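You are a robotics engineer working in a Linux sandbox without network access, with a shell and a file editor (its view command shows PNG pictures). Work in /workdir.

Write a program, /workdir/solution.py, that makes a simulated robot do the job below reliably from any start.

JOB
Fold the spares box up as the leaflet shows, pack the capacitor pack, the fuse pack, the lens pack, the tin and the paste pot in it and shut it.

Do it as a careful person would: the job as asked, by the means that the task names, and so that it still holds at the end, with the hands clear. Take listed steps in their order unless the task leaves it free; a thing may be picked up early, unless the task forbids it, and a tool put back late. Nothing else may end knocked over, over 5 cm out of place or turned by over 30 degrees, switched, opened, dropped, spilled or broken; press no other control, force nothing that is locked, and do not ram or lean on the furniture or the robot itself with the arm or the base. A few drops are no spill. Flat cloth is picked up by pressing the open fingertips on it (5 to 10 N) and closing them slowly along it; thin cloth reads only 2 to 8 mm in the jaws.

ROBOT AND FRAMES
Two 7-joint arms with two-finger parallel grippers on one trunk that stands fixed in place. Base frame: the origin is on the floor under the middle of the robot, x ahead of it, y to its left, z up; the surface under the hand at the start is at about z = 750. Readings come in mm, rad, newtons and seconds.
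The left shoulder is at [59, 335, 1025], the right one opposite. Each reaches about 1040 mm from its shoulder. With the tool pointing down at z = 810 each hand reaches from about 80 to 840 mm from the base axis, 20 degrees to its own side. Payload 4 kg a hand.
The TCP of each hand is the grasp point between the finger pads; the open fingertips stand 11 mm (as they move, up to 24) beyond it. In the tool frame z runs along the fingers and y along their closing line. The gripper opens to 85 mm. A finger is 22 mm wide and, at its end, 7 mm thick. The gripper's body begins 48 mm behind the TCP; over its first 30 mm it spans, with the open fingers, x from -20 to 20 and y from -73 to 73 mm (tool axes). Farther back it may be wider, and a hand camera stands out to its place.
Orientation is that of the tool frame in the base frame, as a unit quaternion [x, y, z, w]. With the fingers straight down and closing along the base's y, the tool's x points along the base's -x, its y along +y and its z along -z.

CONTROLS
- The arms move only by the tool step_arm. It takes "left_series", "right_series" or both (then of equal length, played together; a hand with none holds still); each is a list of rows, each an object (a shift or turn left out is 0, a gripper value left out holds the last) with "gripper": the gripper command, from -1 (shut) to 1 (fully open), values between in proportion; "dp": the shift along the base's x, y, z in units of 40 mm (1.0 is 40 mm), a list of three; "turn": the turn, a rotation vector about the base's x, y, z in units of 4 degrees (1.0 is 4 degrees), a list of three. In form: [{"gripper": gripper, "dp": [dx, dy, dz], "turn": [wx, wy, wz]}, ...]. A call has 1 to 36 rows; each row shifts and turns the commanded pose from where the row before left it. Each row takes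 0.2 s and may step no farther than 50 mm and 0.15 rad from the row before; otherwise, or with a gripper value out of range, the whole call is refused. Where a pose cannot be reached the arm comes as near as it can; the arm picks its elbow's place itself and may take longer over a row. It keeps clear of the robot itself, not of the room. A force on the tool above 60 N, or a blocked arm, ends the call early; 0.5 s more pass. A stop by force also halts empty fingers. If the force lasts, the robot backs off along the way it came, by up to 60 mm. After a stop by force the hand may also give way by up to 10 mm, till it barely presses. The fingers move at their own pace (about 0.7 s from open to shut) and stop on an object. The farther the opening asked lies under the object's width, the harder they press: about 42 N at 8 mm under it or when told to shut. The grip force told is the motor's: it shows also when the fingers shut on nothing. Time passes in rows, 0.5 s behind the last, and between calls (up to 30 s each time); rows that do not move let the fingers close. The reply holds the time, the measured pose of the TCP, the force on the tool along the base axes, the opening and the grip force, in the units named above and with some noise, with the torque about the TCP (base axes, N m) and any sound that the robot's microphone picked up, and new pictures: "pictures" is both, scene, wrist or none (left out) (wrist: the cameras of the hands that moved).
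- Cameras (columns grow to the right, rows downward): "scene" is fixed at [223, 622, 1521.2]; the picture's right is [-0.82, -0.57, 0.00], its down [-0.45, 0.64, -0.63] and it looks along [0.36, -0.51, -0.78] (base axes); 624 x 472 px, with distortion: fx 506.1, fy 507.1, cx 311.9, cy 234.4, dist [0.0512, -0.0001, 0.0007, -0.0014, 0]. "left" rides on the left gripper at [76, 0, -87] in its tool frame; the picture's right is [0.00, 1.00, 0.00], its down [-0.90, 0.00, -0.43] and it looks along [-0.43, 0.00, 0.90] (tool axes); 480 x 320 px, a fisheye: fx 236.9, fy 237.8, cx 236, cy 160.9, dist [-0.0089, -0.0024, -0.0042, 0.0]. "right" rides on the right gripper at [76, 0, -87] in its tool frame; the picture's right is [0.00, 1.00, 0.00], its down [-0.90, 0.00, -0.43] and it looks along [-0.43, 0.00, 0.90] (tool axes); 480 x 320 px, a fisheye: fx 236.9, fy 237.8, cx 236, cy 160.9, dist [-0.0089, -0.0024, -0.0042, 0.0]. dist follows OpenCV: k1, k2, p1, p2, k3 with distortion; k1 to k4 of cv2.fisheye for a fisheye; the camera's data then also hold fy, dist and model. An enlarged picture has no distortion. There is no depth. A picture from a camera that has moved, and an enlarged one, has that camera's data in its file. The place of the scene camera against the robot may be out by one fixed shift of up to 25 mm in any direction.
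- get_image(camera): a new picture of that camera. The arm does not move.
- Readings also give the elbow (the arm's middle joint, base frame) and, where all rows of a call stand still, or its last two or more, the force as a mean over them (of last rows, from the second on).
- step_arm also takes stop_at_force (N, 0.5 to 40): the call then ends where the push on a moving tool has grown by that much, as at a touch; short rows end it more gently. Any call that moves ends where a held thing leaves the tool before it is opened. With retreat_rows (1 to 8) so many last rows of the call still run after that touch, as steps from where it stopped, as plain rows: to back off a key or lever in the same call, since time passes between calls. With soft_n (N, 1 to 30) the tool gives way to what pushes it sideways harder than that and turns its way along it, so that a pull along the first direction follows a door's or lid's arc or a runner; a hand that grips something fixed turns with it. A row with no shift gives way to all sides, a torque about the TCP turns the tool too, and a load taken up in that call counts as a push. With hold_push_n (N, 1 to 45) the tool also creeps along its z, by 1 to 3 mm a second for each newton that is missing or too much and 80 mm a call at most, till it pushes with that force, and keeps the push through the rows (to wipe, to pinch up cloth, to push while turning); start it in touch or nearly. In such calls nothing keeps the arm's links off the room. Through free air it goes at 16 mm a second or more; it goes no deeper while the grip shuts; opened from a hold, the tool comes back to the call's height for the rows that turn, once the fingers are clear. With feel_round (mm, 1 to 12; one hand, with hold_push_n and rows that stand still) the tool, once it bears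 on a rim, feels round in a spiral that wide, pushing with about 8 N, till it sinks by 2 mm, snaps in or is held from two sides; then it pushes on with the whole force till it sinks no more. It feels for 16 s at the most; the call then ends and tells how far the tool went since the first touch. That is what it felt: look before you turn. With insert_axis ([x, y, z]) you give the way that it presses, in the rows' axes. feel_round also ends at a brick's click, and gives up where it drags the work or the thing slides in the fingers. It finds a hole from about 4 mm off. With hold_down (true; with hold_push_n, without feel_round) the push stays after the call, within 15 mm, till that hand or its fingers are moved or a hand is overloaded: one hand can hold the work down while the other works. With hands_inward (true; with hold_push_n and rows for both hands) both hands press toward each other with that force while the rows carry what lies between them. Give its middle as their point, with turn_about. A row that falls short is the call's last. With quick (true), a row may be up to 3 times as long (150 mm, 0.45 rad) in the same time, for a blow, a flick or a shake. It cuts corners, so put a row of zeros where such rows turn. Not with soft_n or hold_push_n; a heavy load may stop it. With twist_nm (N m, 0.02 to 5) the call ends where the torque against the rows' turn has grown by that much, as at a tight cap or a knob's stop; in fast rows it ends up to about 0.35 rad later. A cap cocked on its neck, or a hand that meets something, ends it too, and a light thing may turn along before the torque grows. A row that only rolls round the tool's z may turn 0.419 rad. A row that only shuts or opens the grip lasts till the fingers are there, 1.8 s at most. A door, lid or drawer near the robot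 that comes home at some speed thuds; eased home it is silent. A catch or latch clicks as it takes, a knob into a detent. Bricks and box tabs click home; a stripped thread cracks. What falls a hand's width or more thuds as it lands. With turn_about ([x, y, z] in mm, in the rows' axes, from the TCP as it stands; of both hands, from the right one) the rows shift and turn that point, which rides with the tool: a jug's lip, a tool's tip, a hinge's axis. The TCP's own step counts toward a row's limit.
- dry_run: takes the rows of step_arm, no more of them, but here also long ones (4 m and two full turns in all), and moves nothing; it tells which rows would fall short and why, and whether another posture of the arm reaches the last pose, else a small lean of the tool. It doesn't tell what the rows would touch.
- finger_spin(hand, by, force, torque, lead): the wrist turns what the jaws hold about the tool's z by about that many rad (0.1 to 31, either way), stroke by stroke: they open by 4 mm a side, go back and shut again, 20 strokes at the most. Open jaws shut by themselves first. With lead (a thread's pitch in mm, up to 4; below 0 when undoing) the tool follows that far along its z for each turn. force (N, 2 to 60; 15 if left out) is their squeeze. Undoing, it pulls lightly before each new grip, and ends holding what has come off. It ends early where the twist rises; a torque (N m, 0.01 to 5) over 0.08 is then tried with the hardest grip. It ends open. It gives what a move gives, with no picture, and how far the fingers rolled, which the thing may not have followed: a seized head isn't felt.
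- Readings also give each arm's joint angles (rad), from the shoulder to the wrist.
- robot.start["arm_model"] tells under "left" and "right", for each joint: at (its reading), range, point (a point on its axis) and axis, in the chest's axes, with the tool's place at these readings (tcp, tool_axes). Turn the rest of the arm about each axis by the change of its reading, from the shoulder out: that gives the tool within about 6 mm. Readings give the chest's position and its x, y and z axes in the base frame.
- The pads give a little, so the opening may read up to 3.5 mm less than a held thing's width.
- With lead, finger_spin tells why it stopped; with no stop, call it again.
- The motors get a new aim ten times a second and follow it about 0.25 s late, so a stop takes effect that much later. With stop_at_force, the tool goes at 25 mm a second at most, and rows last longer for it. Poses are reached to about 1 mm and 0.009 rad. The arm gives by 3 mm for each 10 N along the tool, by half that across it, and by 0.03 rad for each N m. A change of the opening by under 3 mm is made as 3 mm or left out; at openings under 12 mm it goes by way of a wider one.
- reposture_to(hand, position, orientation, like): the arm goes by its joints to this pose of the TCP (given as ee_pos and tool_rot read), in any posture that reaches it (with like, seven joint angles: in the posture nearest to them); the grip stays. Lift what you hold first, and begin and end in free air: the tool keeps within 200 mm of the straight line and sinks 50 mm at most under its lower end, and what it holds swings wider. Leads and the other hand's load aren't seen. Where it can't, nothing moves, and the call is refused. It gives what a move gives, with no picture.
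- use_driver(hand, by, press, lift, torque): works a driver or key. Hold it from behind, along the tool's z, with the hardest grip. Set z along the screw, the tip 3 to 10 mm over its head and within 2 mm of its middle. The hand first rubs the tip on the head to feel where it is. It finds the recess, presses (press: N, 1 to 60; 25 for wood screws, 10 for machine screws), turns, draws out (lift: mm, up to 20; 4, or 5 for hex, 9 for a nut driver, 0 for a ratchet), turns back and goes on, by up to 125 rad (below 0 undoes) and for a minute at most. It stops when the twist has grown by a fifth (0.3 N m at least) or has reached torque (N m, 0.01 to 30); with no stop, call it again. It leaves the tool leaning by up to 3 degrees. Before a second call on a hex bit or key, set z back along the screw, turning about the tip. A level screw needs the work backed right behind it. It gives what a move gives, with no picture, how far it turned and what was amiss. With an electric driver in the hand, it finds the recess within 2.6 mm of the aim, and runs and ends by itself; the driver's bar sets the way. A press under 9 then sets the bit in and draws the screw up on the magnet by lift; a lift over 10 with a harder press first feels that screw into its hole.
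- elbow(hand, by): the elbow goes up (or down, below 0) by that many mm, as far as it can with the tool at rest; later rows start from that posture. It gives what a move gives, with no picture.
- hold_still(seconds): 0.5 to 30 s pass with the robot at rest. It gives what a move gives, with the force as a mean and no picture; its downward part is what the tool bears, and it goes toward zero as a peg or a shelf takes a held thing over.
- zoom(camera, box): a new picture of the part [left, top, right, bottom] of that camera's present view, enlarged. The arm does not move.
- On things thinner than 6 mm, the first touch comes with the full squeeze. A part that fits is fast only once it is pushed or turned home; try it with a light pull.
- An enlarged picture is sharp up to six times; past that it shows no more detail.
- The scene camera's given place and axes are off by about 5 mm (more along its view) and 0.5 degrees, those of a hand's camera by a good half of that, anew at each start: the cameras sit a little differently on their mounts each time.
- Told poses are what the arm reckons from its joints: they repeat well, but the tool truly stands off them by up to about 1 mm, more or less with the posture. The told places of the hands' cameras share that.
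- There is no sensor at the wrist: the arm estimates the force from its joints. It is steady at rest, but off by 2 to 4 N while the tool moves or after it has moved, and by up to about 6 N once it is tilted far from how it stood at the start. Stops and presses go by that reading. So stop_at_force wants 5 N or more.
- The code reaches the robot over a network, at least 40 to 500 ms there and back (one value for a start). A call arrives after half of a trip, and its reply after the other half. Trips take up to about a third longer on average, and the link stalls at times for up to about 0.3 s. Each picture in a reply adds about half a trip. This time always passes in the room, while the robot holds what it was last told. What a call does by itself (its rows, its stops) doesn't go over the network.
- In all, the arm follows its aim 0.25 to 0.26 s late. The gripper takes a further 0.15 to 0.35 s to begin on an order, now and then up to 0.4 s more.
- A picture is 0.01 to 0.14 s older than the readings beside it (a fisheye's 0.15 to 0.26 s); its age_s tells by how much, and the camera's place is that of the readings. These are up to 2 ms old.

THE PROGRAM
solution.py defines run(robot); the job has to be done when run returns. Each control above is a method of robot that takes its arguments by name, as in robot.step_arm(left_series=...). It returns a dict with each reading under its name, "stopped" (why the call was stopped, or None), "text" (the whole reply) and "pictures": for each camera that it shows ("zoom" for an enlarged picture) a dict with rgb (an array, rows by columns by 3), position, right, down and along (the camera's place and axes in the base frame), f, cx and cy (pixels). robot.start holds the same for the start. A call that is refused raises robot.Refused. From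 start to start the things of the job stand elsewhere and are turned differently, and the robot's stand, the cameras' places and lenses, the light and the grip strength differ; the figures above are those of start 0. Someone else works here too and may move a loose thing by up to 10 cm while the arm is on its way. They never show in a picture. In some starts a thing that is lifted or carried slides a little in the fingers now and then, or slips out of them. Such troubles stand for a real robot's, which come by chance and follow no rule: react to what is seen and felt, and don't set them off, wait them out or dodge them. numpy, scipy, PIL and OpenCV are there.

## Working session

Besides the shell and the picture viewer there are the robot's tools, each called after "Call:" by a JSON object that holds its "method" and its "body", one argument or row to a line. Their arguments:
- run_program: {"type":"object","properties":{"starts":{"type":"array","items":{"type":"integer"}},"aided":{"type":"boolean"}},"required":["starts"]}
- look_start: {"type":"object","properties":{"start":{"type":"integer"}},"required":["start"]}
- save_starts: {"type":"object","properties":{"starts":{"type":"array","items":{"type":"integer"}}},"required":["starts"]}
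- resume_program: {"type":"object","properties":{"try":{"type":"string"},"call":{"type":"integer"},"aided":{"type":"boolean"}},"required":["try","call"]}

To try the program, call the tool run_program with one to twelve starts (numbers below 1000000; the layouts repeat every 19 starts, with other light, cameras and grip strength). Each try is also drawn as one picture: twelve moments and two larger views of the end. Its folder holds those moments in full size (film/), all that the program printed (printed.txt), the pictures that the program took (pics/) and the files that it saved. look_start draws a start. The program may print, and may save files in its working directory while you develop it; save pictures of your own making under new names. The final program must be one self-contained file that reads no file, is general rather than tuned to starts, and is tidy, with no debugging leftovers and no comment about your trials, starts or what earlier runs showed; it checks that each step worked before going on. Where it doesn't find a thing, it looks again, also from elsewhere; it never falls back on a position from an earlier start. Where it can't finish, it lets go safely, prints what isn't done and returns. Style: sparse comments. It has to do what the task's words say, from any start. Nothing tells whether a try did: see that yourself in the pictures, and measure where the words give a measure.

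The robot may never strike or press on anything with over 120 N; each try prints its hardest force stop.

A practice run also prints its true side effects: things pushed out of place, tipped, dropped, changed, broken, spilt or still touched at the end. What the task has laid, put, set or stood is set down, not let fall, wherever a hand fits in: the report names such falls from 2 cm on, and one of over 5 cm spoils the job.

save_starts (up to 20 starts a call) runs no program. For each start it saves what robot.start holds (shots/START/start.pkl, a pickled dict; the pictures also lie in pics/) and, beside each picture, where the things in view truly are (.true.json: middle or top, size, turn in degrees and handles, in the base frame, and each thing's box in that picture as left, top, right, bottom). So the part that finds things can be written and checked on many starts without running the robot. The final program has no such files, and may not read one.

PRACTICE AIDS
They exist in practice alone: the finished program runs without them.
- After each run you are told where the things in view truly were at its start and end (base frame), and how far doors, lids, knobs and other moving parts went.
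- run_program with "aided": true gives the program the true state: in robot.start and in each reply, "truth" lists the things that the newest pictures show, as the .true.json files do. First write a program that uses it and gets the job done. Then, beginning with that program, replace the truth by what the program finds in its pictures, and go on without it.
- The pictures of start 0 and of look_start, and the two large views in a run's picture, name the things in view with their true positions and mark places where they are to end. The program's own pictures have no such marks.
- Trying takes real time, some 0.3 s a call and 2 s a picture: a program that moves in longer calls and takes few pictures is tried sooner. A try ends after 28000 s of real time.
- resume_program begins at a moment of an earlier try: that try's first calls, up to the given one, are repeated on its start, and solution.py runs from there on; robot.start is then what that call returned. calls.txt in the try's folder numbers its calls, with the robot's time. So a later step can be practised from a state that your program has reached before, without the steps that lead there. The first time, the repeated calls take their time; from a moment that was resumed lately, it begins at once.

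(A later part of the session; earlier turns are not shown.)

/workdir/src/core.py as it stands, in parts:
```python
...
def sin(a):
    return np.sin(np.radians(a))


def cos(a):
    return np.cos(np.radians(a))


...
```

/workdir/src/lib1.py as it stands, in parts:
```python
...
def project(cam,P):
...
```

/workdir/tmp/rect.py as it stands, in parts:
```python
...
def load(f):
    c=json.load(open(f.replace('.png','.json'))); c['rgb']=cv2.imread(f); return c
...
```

Call:
{"method": "run_program", "body": {
  "starts": [2,11,12,17,23,39],
  "aided": true
}}

```text
start 2: the program ran to its end; ended at 24 s after 26 calls; force stops 0; side effects: none; picture: runs/040_start2/film.png
truly, at the start (base frame, mm): spares box middle [338.0, 40.0, 752.0], turned -99.0 degrees; capacitor pack middle [492.0, -219.0, 767.0], turned -62.0 degrees; spares box inside top [340.0, 40.0, 753.0], turned -99.0 degrees; fuse pack middle [330.0, -279.0, 764.0], turned -55.0 degrees; lens pack middle [435.0, -289.0, 765.0], turned -64.0 degrees; tin middle [401.0, -232.0, 764.0], turned -53.0 degrees; paste pot middle [365.0, -339.0, 766.0], turned -53.0 degrees; black parts tray middle [419.0, -263.0, 755.0], turned -59.0 degrees; spares box lid middle [519.0, 13.0, 752.0], turned to -0.0 degrees (shut 90.0, open 0.0); spares box lid flap middle [603.0, 0.0, 752.0], turned to 0.0 degrees (shut 90.0, open 0.0); spares box left lid wing middle [539.0, 125.0, 752.0], turned to 0.0 degrees (shut 90.0, open 0.0); spares box back wall middle [431.0, 26.0, 752.0], turned to -0.0 degrees (shut 90.0, open 0.0); spares box right lid wing middle [505.0, -101.0, 752.0], turned to 0.0 degrees (shut 90.0, open 0.0); spares box left back ear middle [449.0, 148.0, 752.0], turned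 to 0.0 degrees (shut 90.0, open 0.0); spares box right back ear middle [412.0, -97.0, 752.0], turned to 0.0 degrees (shut 90.0, open 0.0); leaflet middle [833.0, -111.0, 883.0], turned -97.0 degrees
truly, at the end (base frame, mm): spares box middle [338.0, 40.0, 752.0], turned -99.0 degrees; capacitor pack middle [492.0, -219.0, 767.0], turned -62.0 degrees; spares box inside top [340.0, 40.0, 753.0], turned -99.0 degrees; fuse pack middle [330.0, -279.0, 764.0], turned -55.0 degrees; lens pack middle [435.0, -289.0, 765.0], turned -64.0 degrees; tin middle [401.0, -232.0, 764.0], turned -53.0 degrees; paste pot middle [365.0, -339.0, 766.0], turned -53.0 degrees; spares box right lid wing middle [505.0, -101.0, 752.0], turned to 0.0 degrees (shut 90.0, open 0.0); spares box right back ear middle [412.0, -97.0, 752.0], turned to 0.0 degrees (shut 90.0, open 0.0); spares box lid middle [519.0, 13.0, 752.0], turned to -0.0 degrees (shut 90.0, open 0.0); spares box back wall middle [431.0, 26.0, 752.0], turned to -0.0 degrees (shut 90.0, open 0.0); yellow cloth middle [654.0, 422.0, 772.0], its own corners [[544.0, 391.0, 751.0], [668.0, 385.0, 751.0], [698.0, 502.0, 751.0], [625.0, 368.0, 772.0]], 18% lying open; spares box lid flap middle [603.0, 0.0, 752.0], turned to 0.0 degrees (shut 90.0, open 0.0); spares box right side middle [319.0, -83.0, 752.0], turned to 0.0 degrees (shut 90.0, open 0.0); black parts tray middle [419.0, -263.0, 755.0], turned -59.0 degrees; spares box left lid wing middle [539.0, 125.0, 752.0], turned to 0.0 degrees (shut 90.0, open 0.0)
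truly, parts that move: spares box lid turns from 90 (shut) to 0 (open) degrees: -0 at the start, -0 to -0 on the way, -0 at the end; spares box lid flap turns from 90 (shut) to 0 (open) degrees: 0 at the start, 0 to 0 on the way, 0 at the end; spares box left lid wing turns from 90 (shut) to 0 (open) degrees: 0 at the start, 0 to 0 on the way, 0 at the end; spares box back wall turns from 90 (shut) to 0 (open) degrees: -0 at the start, -0 to -0 on the way, -0 at the end; spares box right lid wing turns from 90 (shut) to 0 (open) degrees: 0 at the start, 0 to 0 on the way, 0 at the end; spares box left back ear turns from 90 (shut) to 0 (open) degrees: 0 at the start, 0 to 0 on the way, 0 at the end; spares box right back ear turns from 90 (shut) to 0 (open) degrees: 0 at the start, 0 to 0 on the way, 0 at the end; spares box left side turns from 90 (shut) to 0 (open) degrees: 0 at the start, 0 to 0 on the way, 0 at the end

start 11: the program ran to its end; ended at 15 s after 25 calls; force stops 0; side effects: none; picture: runs/040_start11/film.png
truly, at the start (base frame, mm): spares box middle [546.0, 248.0, 752.0], turned 14.0 degrees; capacitor pack middle [478.0, -234.0, 767.0], turned -176.0 degrees; spares box inside top [546.0, 250.0, 753.0], turned 14.0 degrees; fuse pack middle [489.0, -62.0, 764.0], turned -169.0 degrees; lens pack middle [438.0, -153.0, 765.0], turned -178.0 degrees; tin middle [504.0, -146.0, 764.0], turned -167.0 degrees; paste pot middle [421.0, -70.0, 766.0], turned -167.0 degrees; black parts tray middle [468.0, -150.0, 755.0], turned -173.0 degrees; spares box left side middle [425.0, 219.0, 752.0], turned to -0.0 degrees (shut 90.0, open 0.0); spares box left front ear middle [448.0, 125.0, 752.0], turned to -0.0 degrees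 (shut 90.0, open 0.0); spares box left back ear middle [404.0, 310.0, 752.0], turned to 0.0 degrees (shut 90.0, open 0.0); spares box front wall middle [568.0, 157.0, 752.0], turned to -0.0 degrees (shut 90.0, open 0.0); spares box wall top middle [574.0, 131.0, 752.0], turned to 0.0 degrees (shut 90.0, open 0.0); spares box inner wall middle [580.0, 107.0, 752.0], turned to 0.0 degrees (shut 90.0, open 0.0); spares box back wall middle [524.0, 340.0, 752.0], turned to 0.0 degrees (shut 90.0, open 0.0); spares box left lid wing middle [391.0, 402.0, 752.0], turned to 0.0 degrees (shut 90.0, open 0.0)
truly, at the end (base frame, mm): spares box middle [546.0, 248.0, 752.0], turned 14.0 degrees; capacitor pack middle [478.0, -234.0, 767.0], turned -176.0 degrees; spares box inside top [546.0, 250.0, 753.0], turned 14.0 degrees; fuse pack middle [489.0, -62.0, 764.0], turned -169.0 degrees; lens pack middle [438.0, -153.0, 765.0], turned -178.0 degrees; tin middle [504.0, -146.0, 764.0], turned -167.0 degrees; paste pot middle [421.0, -70.0, 766.0], turned -167.0 degrees; spares box lid middle [503.0, 426.0, 752.0], turned to -0.0 degrees (shut 90.0, open 0.0); spares box back wall middle [524.0, 340.0, 752.0], turned to 0.0 degrees (shut 90.0, open 0.0); black parts tray middle [468.0, -150.0, 755.0], turned -173.0 degrees; spares box left lid wing middle [391.0, 402.0, 752.0], turned to 0.0 degrees (shut 90.0, open 0.0); spares box left back ear middle [404.0, 310.0, 752.0], turned to 0.0 degrees (shut 90.0, open 0.0); spares box lid flap middle [483.0, 509.0, 752.0], turned to -0.0 degrees (shut 90.0, open 0.0); spares box right lid wing middle [613.0, 456.0, 752.0], turned to 0.0 degrees (shut 90.0, open 0.0); spares box right back ear middle [644.0, 368.0, 752.0],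 turned to 0.0 degrees (shut 90.0, open 0.0); spares box left side middle [425.0, 219.0, 752.0], turned to -0.0 degrees (shut 90.0, open 0.0)
truly, parts that move: spares box left side turns from 90 (shut) to 0 (open) degrees: -0 at the start, -0 to -0 on the way, -0 at the end; spares box left front ear turns from 90 (shut) to 0 (open) degrees: -0 at the start, -0 to -0 on the way, -0 at the end; spares box left back ear turns from 90 (shut) to 0 (open) degrees: 0 at the start, 0 to 0 on the way, 0 at the end; spares box front wall turns from 90 (shut) to 0 (open) degrees: -0 at the start, -0 to -0 on the way, -0 at the end; spares box wall top turns from 90 (shut) to 0 (open) degrees: 0 at the start, 0 to 0 on the way, 0 at the end; spares box inner wall turns from 90 (shut) to 0 (open) degrees: 0 at the start, 0 to 0 on the way, 0 at the end; spares box back wall turns from 90 (shut) to 0 (open) degrees: 0 at the start, 0 to 0 on the way, 0 at the end; spares box left lid wing turns from 90 (shut) to 0 (open) degrees: 0 at the start, 0 to 0 on the way, 0 at the end

start 12: the program ran to its end; ended at 20 s after 25 calls; force stops 0; side effects: none; picture: runs/040_start12/film.png
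truly, at the start (base frame, mm): spares box middle [528.0, 169.0, 752.0], turned 108.0 degrees; capacitor pack middle [535.0, -265.0, 767.0], turned 172.0 degrees; spares box inside top [527.0, 169.0, 753.0], turned 108.0 degrees; fuse pack middle [580.0, -98.0, 764.0], turned 179.0 degrees; lens pack middle [511.0, -177.0, 765.0], turned 170.0 degrees; tin middle [578.0, -183.0, 764.0], turned -179.0 degrees; paste pot middle [512.0, -92.0, 766.0], turned -179.0 degrees; spares box back wall middle [439.0, 140.0, 752.0], turned to -0.0 degrees (shut 90.0, open 0.0); spares box left back ear middle [478.0, 22.0, 752.0], turned to 0.0 degrees (shut 90.0, open 0.0); spares box left lid wing middle [387.0, 3.0, 752.0], turned to 0.0 degrees (shut 90.0, open 0.0); spares box lid middle [354.0, 112.0, 752.0], turned to -0.0 degrees (shut 90.0, open 0.0); black parts tray middle [542.0, -180.0, 755.0], turned 175.0 degrees; spares box left side middle [567.0, 51.0, 752.0], turned to 0.0 degrees (shut 90.0, open 0.0); spares box lid flap middle [274.0, 85.0, 752.0], turned to 0.0 degrees (shut 90.0, open 0.0); spares box right back ear middle [400.0, 257.0, 752.0], turned to 0.0 degrees (shut 90.0, open 0.0); spares box right lid wing middle [316.0, 219.0, 752.0], turned to 0.0 degrees (shut 90.0, open 0.0)
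truly, at the end (base frame, mm): spares box middle [528.0, 169.0, 752.0], turned 108.0 degrees; capacitor pack middle [535.0, -265.0, 767.0], turned 172.0 degrees; spares box inside top [527.0, 169.0, 753.0], turned 108.0 degrees; fuse pack middle [580.0, -98.0, 764.0], turned 179.0 degrees; lens pack middle [511.0, -177.0, 765.0], turned 170.0 degrees; tin middle [578.0, -183.0, 764.0], turned -179.0 degrees; paste pot middle [512.0, -92.0, 766.0], turned -179.0 degrees; spares box right side middle [489.0, 287.0, 752.0], turned to 0.0 degrees (shut 90.0, open 0.0); spares box left back ear middle [478.0, 22.0, 752.0], turned to 0.0 degrees (shut 90.0, open 0.0); black parts tray middle [542.0, -180.0, 755.0], turned 175.0 degrees; spares box right front ear middle [581.0, 317.0, 752.0], turned to -0.0 degrees (shut 90.0, open 0.0); spares box left lid wing middle [387.0, 3.0, 752.0], turned to 0.0 degrees (shut 90.0, open 0.0); spares box right back ear middle [400.0, 257.0, 752.0], turned to 0.0 degrees (shut 90.0, open 0.0); spares box left side middle [567.0, 51.0, 752.0], turned to 0.0 degrees (shut 90.0, open 0.0); spares box back wall middle [439.0, 140.0, 752.0], turned to -0.0 degrees (shut 90.0, open 0.0); spares box front wall middle [618.0, 199.0, 752.0], turned to -0.0 degrees (shut 90.0, open 0.0)
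truly, parts that move: spares box back wall turns from 90 (shut) to 0 (open) degrees: -0 at the start, -0 to -0 on the way, -0 at the end; spares box left back ear turns from 90 (shut) to 0 (open) degrees: 0 at the start, 0 to 0 on the way, 0 at the end; spares box left lid wing turns from 90 (shut) to 0 (open) degrees: 0 at the start, 0 to 0 on the way, 0 at the end; spares box lid turns from 90 (shut) to 0 (open) degrees: -0 at the start, -0 to -0 on the way, -0 at the end; spares box left side turns from 90 (shut) to 0 (open) degrees: 0 at the start, 0 to 0 on the way, 0 at the end; spares box lid flap turns from 90 (shut) to 0 (open) degrees: 0 at the start, 0 to 0 on the way, 0 at the end; spares box right back ear turns from 90 (shut) to 0 (open) degrees: 0 at the start, 0 to 0 on the way, 0 at the end; spares box right lid wing turns from 90 (shut) to 0 (open) degrees: 0 at the start, 0 to 0 on the way, 0 at the end

start 17: the program ran to its end; ended at 34 s after 26 calls; force stops 0; side effects: none; picture: runs/040_start17/film.png
truly, at the start (base frame, mm): spares box middle [582.0, 21.0, 752.0], turned -68.0 degrees; capacitor pack middle [538.0, -246.0, 767.0], turned 87.0 degrees; spares box inside top [583.0, 22.0, 753.0], turned -68.0 degrees; fuse pack middle [708.0, -276.0, 764.0], turned 94.0 degrees; lens pack middle [623.0, -215.0, 765.0], turned 85.0 degrees; tin middle [623.0, -282.0, 764.0], turned 96.0 degrees; paste pot middle [708.0, -207.0, 766.0], turned 96.0 degrees; spares box left side middle [535.0, 136.0, 752.0], turned to -0.0 degrees (shut 90.0, open 0.0); spares box left front ear middle [445.0, 99.0, 752.0], turned to -0.0 degrees (shut 90.0, open 0.0); spares box left back ear middle [622.0, 171.0, 752.0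], turned to 0.0 degrees (shut 90.0, open 0.0); spares box front wall middle [494.0, -14.0, 752.0], turned to -0.0 degrees (shut 90.0, open 0.0); spares box back wall middle [669.0, 57.0, 752.0], turned to 0.0 degrees (shut 90.0, open 0.0); spares box wall top middle [470.0, -24.0, 752.0], turned to 0.0 degrees (shut 90.0, open 0.0); spares box inner wall middle [447.0, -34.0, 752.0], turned to 0.0 degrees (shut 90.0, open 0.0); spares box left lid wing middle [711.0, 197.0, 752.0], turned to 0.0 degrees (shut 90.0, open 0.0); spares box lid middle [751.0, 90.0, 752.0], turned to -0.0 degrees (shut 90.0, open 0.0)
truly, at the end (base frame, mm): spares box middle [582.0, 21.0, 752.0], turned -68.0 degrees; capacitor pack middle [538.0, -246.0, 767.0], turned 87.0 degrees; spares box inside top [583.0, 22.0, 753.0], turned -68.0 degrees; fuse pack middle [708.0, -276.0, 764.0], turned 94.0 degrees; lens pack middle [623.0, -215.0, 765.0], turned 85.0 degrees; tin middle [623.0, -282.0, 764.0], turned 96.0 degrees; paste pot middle [708.0, -207.0, 766.0], turned 96.0 degrees; spares box wall top middle [470.0, -24.0, 752.0], turned to 0.0 degrees (shut 90.0, open 0.0); spares box inner wall middle [447.0, -34.0, 752.0], turned to 0.0 degrees (shut 90.0, open 0.0); spares box front wall middle [494.0, -14.0, 752.0], turned to -0.0 degrees (shut 90.0, open 0.0); spares box right front ear middle [539.0, -130.0, 752.0], turned to 0.0 degrees (shut 90.0, open 0.0); spares box right side middle [628.0, -94.0, 752.0], turned to 0.0 degrees (shut 90.0, open 0.0); spares box left front ear middle [445.0, 99.0, 752.0], turned to -0.0 degrees (shut 90.0, open 0.0); black parts tray middle [623.0, -246.0, 755.0], turned 90.0 degrees; spares box left side middle [535.0, 136.0, 752.0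], turned to -0.0 degrees (shut 90.0, open 0.0); spares box back wall middle [669.0, 57.0, 752.0], turned to 0.0 degrees (shut 90.0, open 0.0)
truly, parts that move: spares box left side turns from 90 (shut) to 0 (open) degrees: -0 at the start, -0 to -0 on the way, -0 at the end; spares box left front ear turns from 90 (shut) to 0 (open) degrees: -0 at the start, -0 to -0 on the way, -0 at the end; spares box left back ear turns from 90 (shut) to 0 (open) degrees: 0 at the start, 0 to 0 on the way, 0 at the end; spares box front wall turns from 90 (shut) to 0 (open) degrees: -0 at the start, -0 to -0 on the way, -0 at the end; spares box back wall turns from 90 (shut) to 0 (open) degrees: 0 at the start, 0 to 0 on the way, 0 at the end; spares box wall top turns from 90 (shut) to 0 (open) degrees: 0 at the start, 0 to 0 on the way, 0 at the end; spares box inner wall turns from 90 (shut) to 0 (open) degrees: 0 at the start, 0 to 0 on the way, 0 at the end; spares box left lid wing turns from 90 (shut) to 0 (open) degrees: 0 at the start, 0 to 0 on the way, 0 at the end

start 23: the program ran to its end; ended at 26 s after 26 calls; force stops 0; side effects: none; picture: runs/040_start23/film.png
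truly, at the start (base frame, mm): spares box middle [565.0, 217.0, 752.0], turned -49.0 degrees; capacitor pack middle [625.0, -63.0, 767.0], turned -16.0 degrees; spares box inside top [566.0, 219.0, 753.0], turned -49.0 degrees; fuse pack middle [555.0, -221.0, 764.0], turned -9.0 degrees; lens pack middle [635.0, -153.0, 765.0], turned -18.0 degrees; tin middle [570.0, -137.0, 764.0], turned -7.0 degrees; paste pot middle [622.0, -237.0, 766.0], turned -7.0 degrees; spares box inner wall middle [455.0, 122.0, 752.0], turned to 0.0 degrees (shut 90.0, open 0.0); spares box wall top middle [474.0, 139.0, 752.0], turned to 0.0 degrees (shut 90.0, open 0.0); spares box front wall middle [494.0, 156.0, 752.0], turned to -0.0 degrees (shut 90.0, open 0.0); spares box left front ear middle [411.0, 248.0, 752.0], turned to 0.0 degrees (shut 90.0, open 0.0); black parts tray middle [605.0, -146.0, 755.0], turned -13.0 degrees; spares box right front ear middle [573.0, 60.0, 752.0], turned to -0.0 degrees (shut 90.0, open 0.0); spares box left side middle [484.0, 311.0, 752.0], turned to 0.0 degrees (shut 90.0, open 0.0); spares box right side middle [646.0, 123.0, 752.0], turned to -0.0 degrees (shut 90.0, open 0.0); spares box back wall middle [636.0, 279.0, 752.0], turned to 0.0 degrees (shut 90.0, open 0.0)
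truly, at the end (base frame, mm): spares box middle [565.0, 217.0, 752.0], turned -49.0 degrees; capacitor pack middle [625.0, -63.0, 767.0], turned -16.0 degrees; spares box inside top [566.0, 219.0, 753.0], turned -49.0 degrees; fuse pack middle [555.0, -221.0, 764.0], turned -9.0 degrees; lens pack middle [635.0, -153.0, 765.0], turned -18.0 degrees; tin middle [570.0, -137.0, 764.0], turned -7.0 degrees; paste pot middle [622.0, -237.0, 766.0], turned -7.0 degrees; spares box left side middle [484.0, 311.0, 752.0], turned to 0.0 degrees (shut 90.0, open 0.0); spares box left back ear middle [555.0, 372.0, 752.0], turned to 0.0 degrees (shut 90.0, open 0.0); black parts tray middle [605.0, -146.0, 755.0], turned -13.0 degrees; spares box left front ear middle [411.0, 248.0, 752.0], turned to 0.0 degrees (shut 90.0, open 0.0); spares box left lid wing middle [631.0, 425.0, 752.0], turned to 0.0 degrees (shut 90.0, open 0.0); spares box right front ear middle [573.0, 60.0, 752.0], turned to -0.0 degrees (shut 90.0, open 0.0); spares box back wall middle [636.0, 279.0, 752.0], turned to 0.0 degrees (shut 90.0, open 0.0); spares box inner wall middle [455.0, 122.0, 752.0], turned to 0.0 degrees (shut 90.0, open 0.0); spares box wall top middle [474.0, 139.0, 752.0], turned to 0.0 degrees (shut 90.0, open 0.0)
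truly, parts that move: spares box inner wall turns from 90 (shut) to 0 (open) degrees: 0 at the start, 0 to 0 on the way, 0 at the end; spares box wall top turns from 90 (shut) to 0 (open) degrees: 0 at the start, 0 to 0 on the way, 0 at the end; spares box front wall turns from 90 (shut) to 0 (open) degrees: -0 at the start, -0 to -0 on the way, -0 at the end; spares box left front ear turns from 90 (shut) to 0 (open) degrees: 0 at the start, 0 to 0 on the way, 0 at the end; spares box right front ear turns from 90 (shut) to 0 (open) degrees: -0 at the start, -0 to -0 on the way, -0 at the end; spares box left side turns from 90 (shut) to 0 (open) degrees: 0 at the start, 0 to 0 on the way, 0 at the end; spares box right side turns from 90 (shut) to 0 (open) degrees: -0 at the start, -0 to -0 on the way, -0 at the end; spares box back wall turns from 90 (shut) to 0 (open) degrees: 0 at the start, 0 to 0 on the way, 0 at the end

start 39: the program ran to its end; ended at 25 s after 26 calls; force stops 0; side effects: none; picture: runs/040_start39/film.png
truly, at the start (base frame, mm): spares box middle [515.0, 3.0, 752.0], turned 12.0 degrees; capacitor pack middle [471.0, -404.0, 767.0], turned 168.0 degrees; spares box inside top [515.0, 5.0, 753.0], turned 12.0 degrees; fuse pack middle [528.0, -241.0, 764.0], turned 175.0 degrees; lens pack middle [454.0, -315.0, 765.0], turned 166.0 degrees; tin middle [520.0, -326.0, 764.0], turned 177.0 degrees; paste pot middle [460.0, -230.0, 766.0], turned 177.0 degrees; spares box left side middle [394.0, -23.0, 752.0], turned to 0.0 degrees (shut 90.0, open 0.0); spares box left back ear middle [374.0, 68.0, 752.0], turned to 0.0 degrees (shut 90.0, open 0.0); spares box left front ear middle [415.0, -118.0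, 752.0], turned to -0.0 degrees (shut 90.0, open 0.0); spares box back wall middle [495.0, 95.0, 752.0], turned to -0.0 degrees (shut 90.0, open 0.0); spares box left lid wing middle [365.0, 161.0, 752.0], turned to 0.0 degrees (shut 90.0, open 0.0); spares box front wall middle [535.0, -89.0, 752.0], turned to -0.0 degrees (shut 90.0, open 0.0); spares box wall top middle [541.0, -114.0, 752.0], turned to -0.0 degrees (shut 90.0, open 0.0); black parts tray middle [484.0, -320.0, 755.0], turned 171.0 degrees; spares box inner wall middle [546.0, -139.0, 752.0], turned to 0.0 degrees (shut 90.0, open 0.0)
truly, at the end (base frame, mm): spares box middle [515.0, 3.0, 752.0], turned 12.0 degrees; capacitor pack middle [471.0, -404.0, 767.0], turned 168.0 degrees; spares box inside top [515.0, 5.0, 753.0], turned 12.0 degrees; fuse pack middle [528.0, -241.0, 764.0], turned 175.0 degrees; lens pack middle [454.0, -315.0, 765.0], turned 166.0 degrees; tin middle [520.0, -326.0, 764.0], turned 177.0 degrees; paste pot middle [460.0, -230.0, 766.0], turned 177.0 degrees; spares box front wall middle [535.0, -89.0, 752.0], turned to -0.0 degrees (shut 90.0, open 0.0); spares box wall top middle [541.0, -114.0, 752.0], turned to -0.0 degrees (shut 90.0, open 0.0); spares box left front ear middle [415.0, -118.0, 752.0], turned to -0.0 degrees (shut 90.0, open 0.0); spares box inner wall middle [546.0, -139.0, 752.0], turned to 0.0 degrees (shut 90.0, open 0.0); spares box left side middle [394.0, -23.0, 752.0], turned to 0.0 degrees (shut 90.0, open 0.0); spares box lid flap middle [459.0, 265.0, 752.0], turned to -0.0 degrees (shut 90.0, open 0.0); spares box back wall middle [495.0, 95.0, 752.0], turned to -0.0 degrees (shut 90.0, open 0.0); spares box right front ear middle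 [657.0, -65.0, 752.0], turned to -0.0 degrees (shut 90.0, open 0.0); spares box left back ear middle [374.0, 68.0, 752.0], turned to 0.0 degrees (shut 90.0, open 0.0)
truly, parts that move: spares box left side turns from 90 (shut) to 0 (open) degrees: 0 at the start, 0 to 0 on the way, 0 at the end; spares box left back ear turns from 90 (shut) to 0 (open) degrees: 0 at the start, 0 to 0 on the way, 0 at the end; spares box left front ear turns from 90 (shut) to 0 (open) degrees: -0 at the start, -0 to -0 on the way, -0 at the end; spares box back wall turns from 90 (shut) to 0 (open) degrees: -0 at the start, -0 to -0 on the way, -0 at the end; spares box left lid wing turns from 90 (shut) to 0 (open) degrees: 0 at the start, 0 to 0 on the way, 0 at the end; spares box front wall turns from 90 (shut) to 0 (open) degrees: -0 at the start, -0 to -0 on the way, -0 at the end; spares box wall top turns from 90 (shut) to 0 (open) degrees: -0 at the start, -0 to -0 on the way, -0 at the end; spares box inner wall turns from 90 (shut) to 0 (open) degrees: 0 at the start, 0 to 0 on the way, 0 at the end
```

```bash
cd /workdir; cat runs/040_start2/printed.txt runs/040_start17/printed.txt runs/040_start23/printed.txt| cut -c1-300; head -12 runs/040_start17/calls.txt | tr '\n' ';'; python3 - <<'E'
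import pickle,cv2,numpy as np
rows=[]
for s in (2,17):
    D,T=pickle.load(open(f'runs/040_start{s}/survey.pkl','rb'))
    for h in ('left','right'):
        rows.append(np.hstack([cv2.resize(d['pics'][h]['rgb'][...,::-1],(400,267),interpolation=cv2.INTER_AREA) for d in D[:4]]))
cv2.imwrite('tmp/a.png',np.vstack(rows))
E
```

```text
1 7.9 s step_arm;2 10.2 s step_arm;3 10.9 s get_image;4 11.4 s get_image;5 11.9 s get_image;6 15.0 s step_arm;7 15.7 s get_image;8 16.2 s get_image;9 16.8 s get_image;10 20.0 s step_arm;11 20.7 s get_image;12 21.2 s get_image;
```

View /workdir/tmp/a.png

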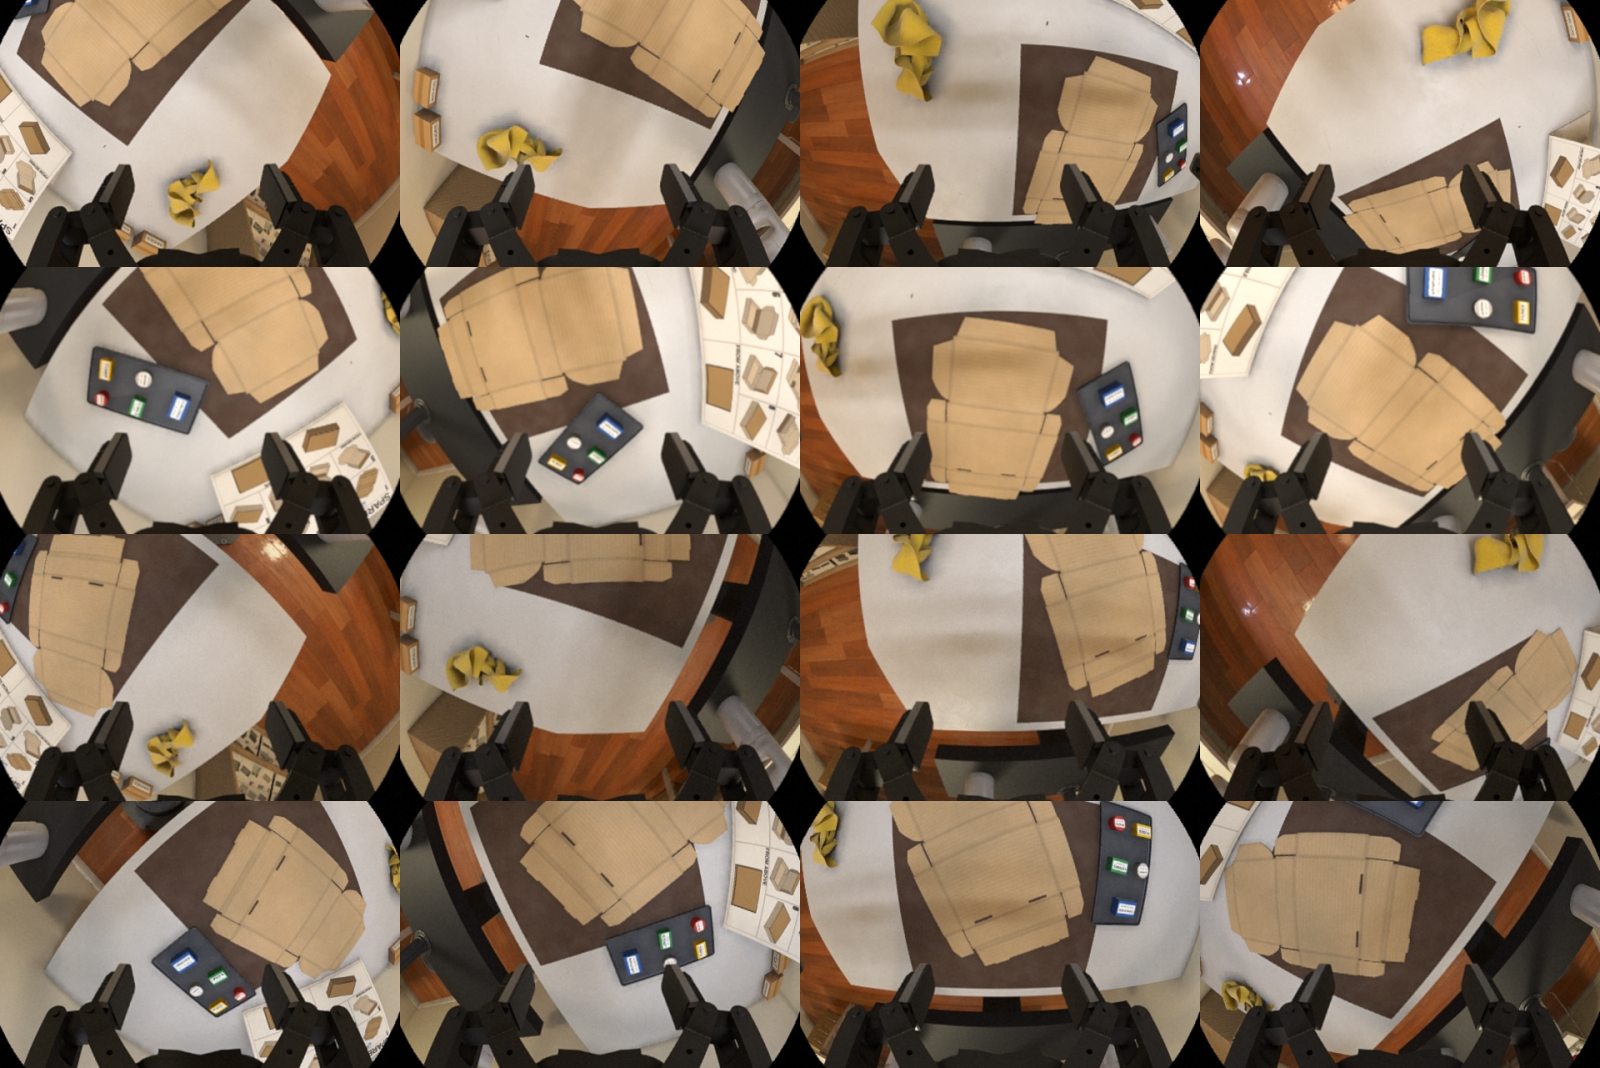

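```bash
cd /workdir; cat > tmp/col.py <<'E'
import sys,pickle,json; sys.path.insert(0,'src')
from lib1 import project
import numpy as np,cv2
np.set_printoptions(precision=2,suppress=True,linewidth=200)
for s in list(range(19))+[28,47]:
    d=pickle.load(open(f'shots/{s}/start.pkl','rb'))
    out=[]
    for h in ('left','right'):
        c=d['pictures'][h]; im=cv2.GaussianBlur(c['rgb'].astype(np.float32),(0,0),1.2)+1
        L=np.log(im); a=L[...,0]-L[...,1]; b=L[...,1]-L[...,2]; v=im[...,1]
        T={t['name']:t for t in json.load(open(f'shots/{s}/pics/000_scene.true.json'))['things']+json.load(open(f'shots/{s}/pics/000_left.true.json'))['things']}
        t=T['spares box']; y=np.radians(t['yaw']); R=np.array([[np.cos(y),-np.sin(y),0],[np.sin(y),np.cos(y),0],[0,0,1]])
        g=np.array([(x,yy,1) for x in range(-90,91,20) for yy in range(-150,270,20)])@R.T+t['centre']
        uv=project(c,g).round().astype(int); ok=(uv[:,0]>40)&(uv[:,0]<440)&(uv[:,1]>0)&(uv[:,1]<180); uv=uv[ok]
        card=[np.median(q[uv[:,1],uv[:,0]]) if len(uv)>3 else np.nan for q in (a,b,v)]
        m=(np.abs(a)<.18)&(np.abs(b)<.2)&(v>90); tab=[np.median(q[m]) for q in (a,b,v)]
        m=(v<.5*tab[2])&(v>.15*tab[2])&(a-tab[0]>.15)&(a-tab[0]<.45)&(b-tab[1]<.3); m[180:]=0; mat=[np.median(q[m]) if m.sum()>300 else np.nan for q in (a,b,v)]
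        out.append('T%s C%s M%s'%(np.array([tab[0],tab[1],tab[2]/100]),np.array([card[0]-tab[0],card[1]-tab[1],card[2]/tab[2]]),np.array([mat[0]-tab[0],mat[1]-tab[1],mat[2]/tab[2]])))
    if s%2==0 or s>20: print(s,*out,c['f'],c['cx'])
E
python3 tmp/col.py
```

```text
0 T[0.07 0.1  1.56] C[0.14 0.25 0.86] M[0.21 0.16 0.33] T[0.1  0.12 1.73] C[0.15 0.27 0.89] M[0.22 0.17 0.37] 236.9 236.0
2 T[0.06 0.07 2.02] C[0.15 0.26 0.82] M[0.2  0.12 0.35] T[0.06 0.08 1.51] C[0.16 0.27 0.92] M[0.21 0.14 0.4 ] 236.9 236.0
4 T[0.06 0.1  1.97] C[0.14 0.24 0.86] M[0.21 0.15 0.35] T[0.06 0.1  1.89] C[0.14 0.24 0.91] M[0.22 0.16 0.36] 236.9 236.0
6 T[0.13 0.12 1.82] C[0.14 0.26 0.82] M[0.19 0.12 0.36] T[0.11 0.07 1.53] C[0.15 0.28 0.91] M[0.21 0.14 0.4 ] 236.9 236.0
8 T[0.06 0.08 1.58] C[0.14 0.25 0.85] M[0.2  0.14 0.35] T[0.1  0.08 1.51] C[0.14 0.25 0.96] M[0.21 0.14 0.4 ] 236.9 236.0
10 T[0.1  0.06 1.86] C[0.15 0.25 0.83] M[0.21 0.14 0.38] T[0.04 0.02 1.69] C[0.14 0.24 0.91] M[0.2  0.12 0.4 ] 236.9 236.0
12 T[0.14 0.12 1.68] C[0.14 0.26 0.88] M[0.21 0.15 0.35] T[0.12 0.12 1.52] C[0.15 0.27 0.9 ] M[0.21 0.16 0.37] 236.9 236.0
14 T[0.06 0.13 2.23] C[0.14 0.23 0.89] M[0.21 0.15 0.37] T[0.1  0.13 2.05] C[0.15 0.26 0.94] M[0.22 0.17 0.39] 236.9 236.0
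16 T[0.12 0.1  1.56] C[0.14 0.24 0.86] M[0.22 0.15 0.37] T[0.07 0.09 1.76] C[0.14 0.24 1.  ] M[0.2  0.13 0.44] 236.9 236.0
18 T[0.05 0.04 1.38] C[0.15 0.26 0.88] M[0.22 0.15 0.32] T[0.09 0.07 1.33] C[0.14 0.25 1.01] M[0.22 0.15 0.37] 236.9 236.0
28 T[0.06 0.11 2.22] C[0.17 0.3  0.79] M[0.21 0.13 0.37] T[0.06 0.09 1.65] C[0.16 0.29 0.9 ] M[0.22 0.16 0.4 ] 236.9 236.0
47 T[0.06 0.1  1.95] C[0.15 0.25 0.84] M[0.2  0.11 0.36] T[0.05 0.09 1.65] C[0.16 0.28 0.87] M[0.22 0.15 0.4 ] 236.9 236.0
```

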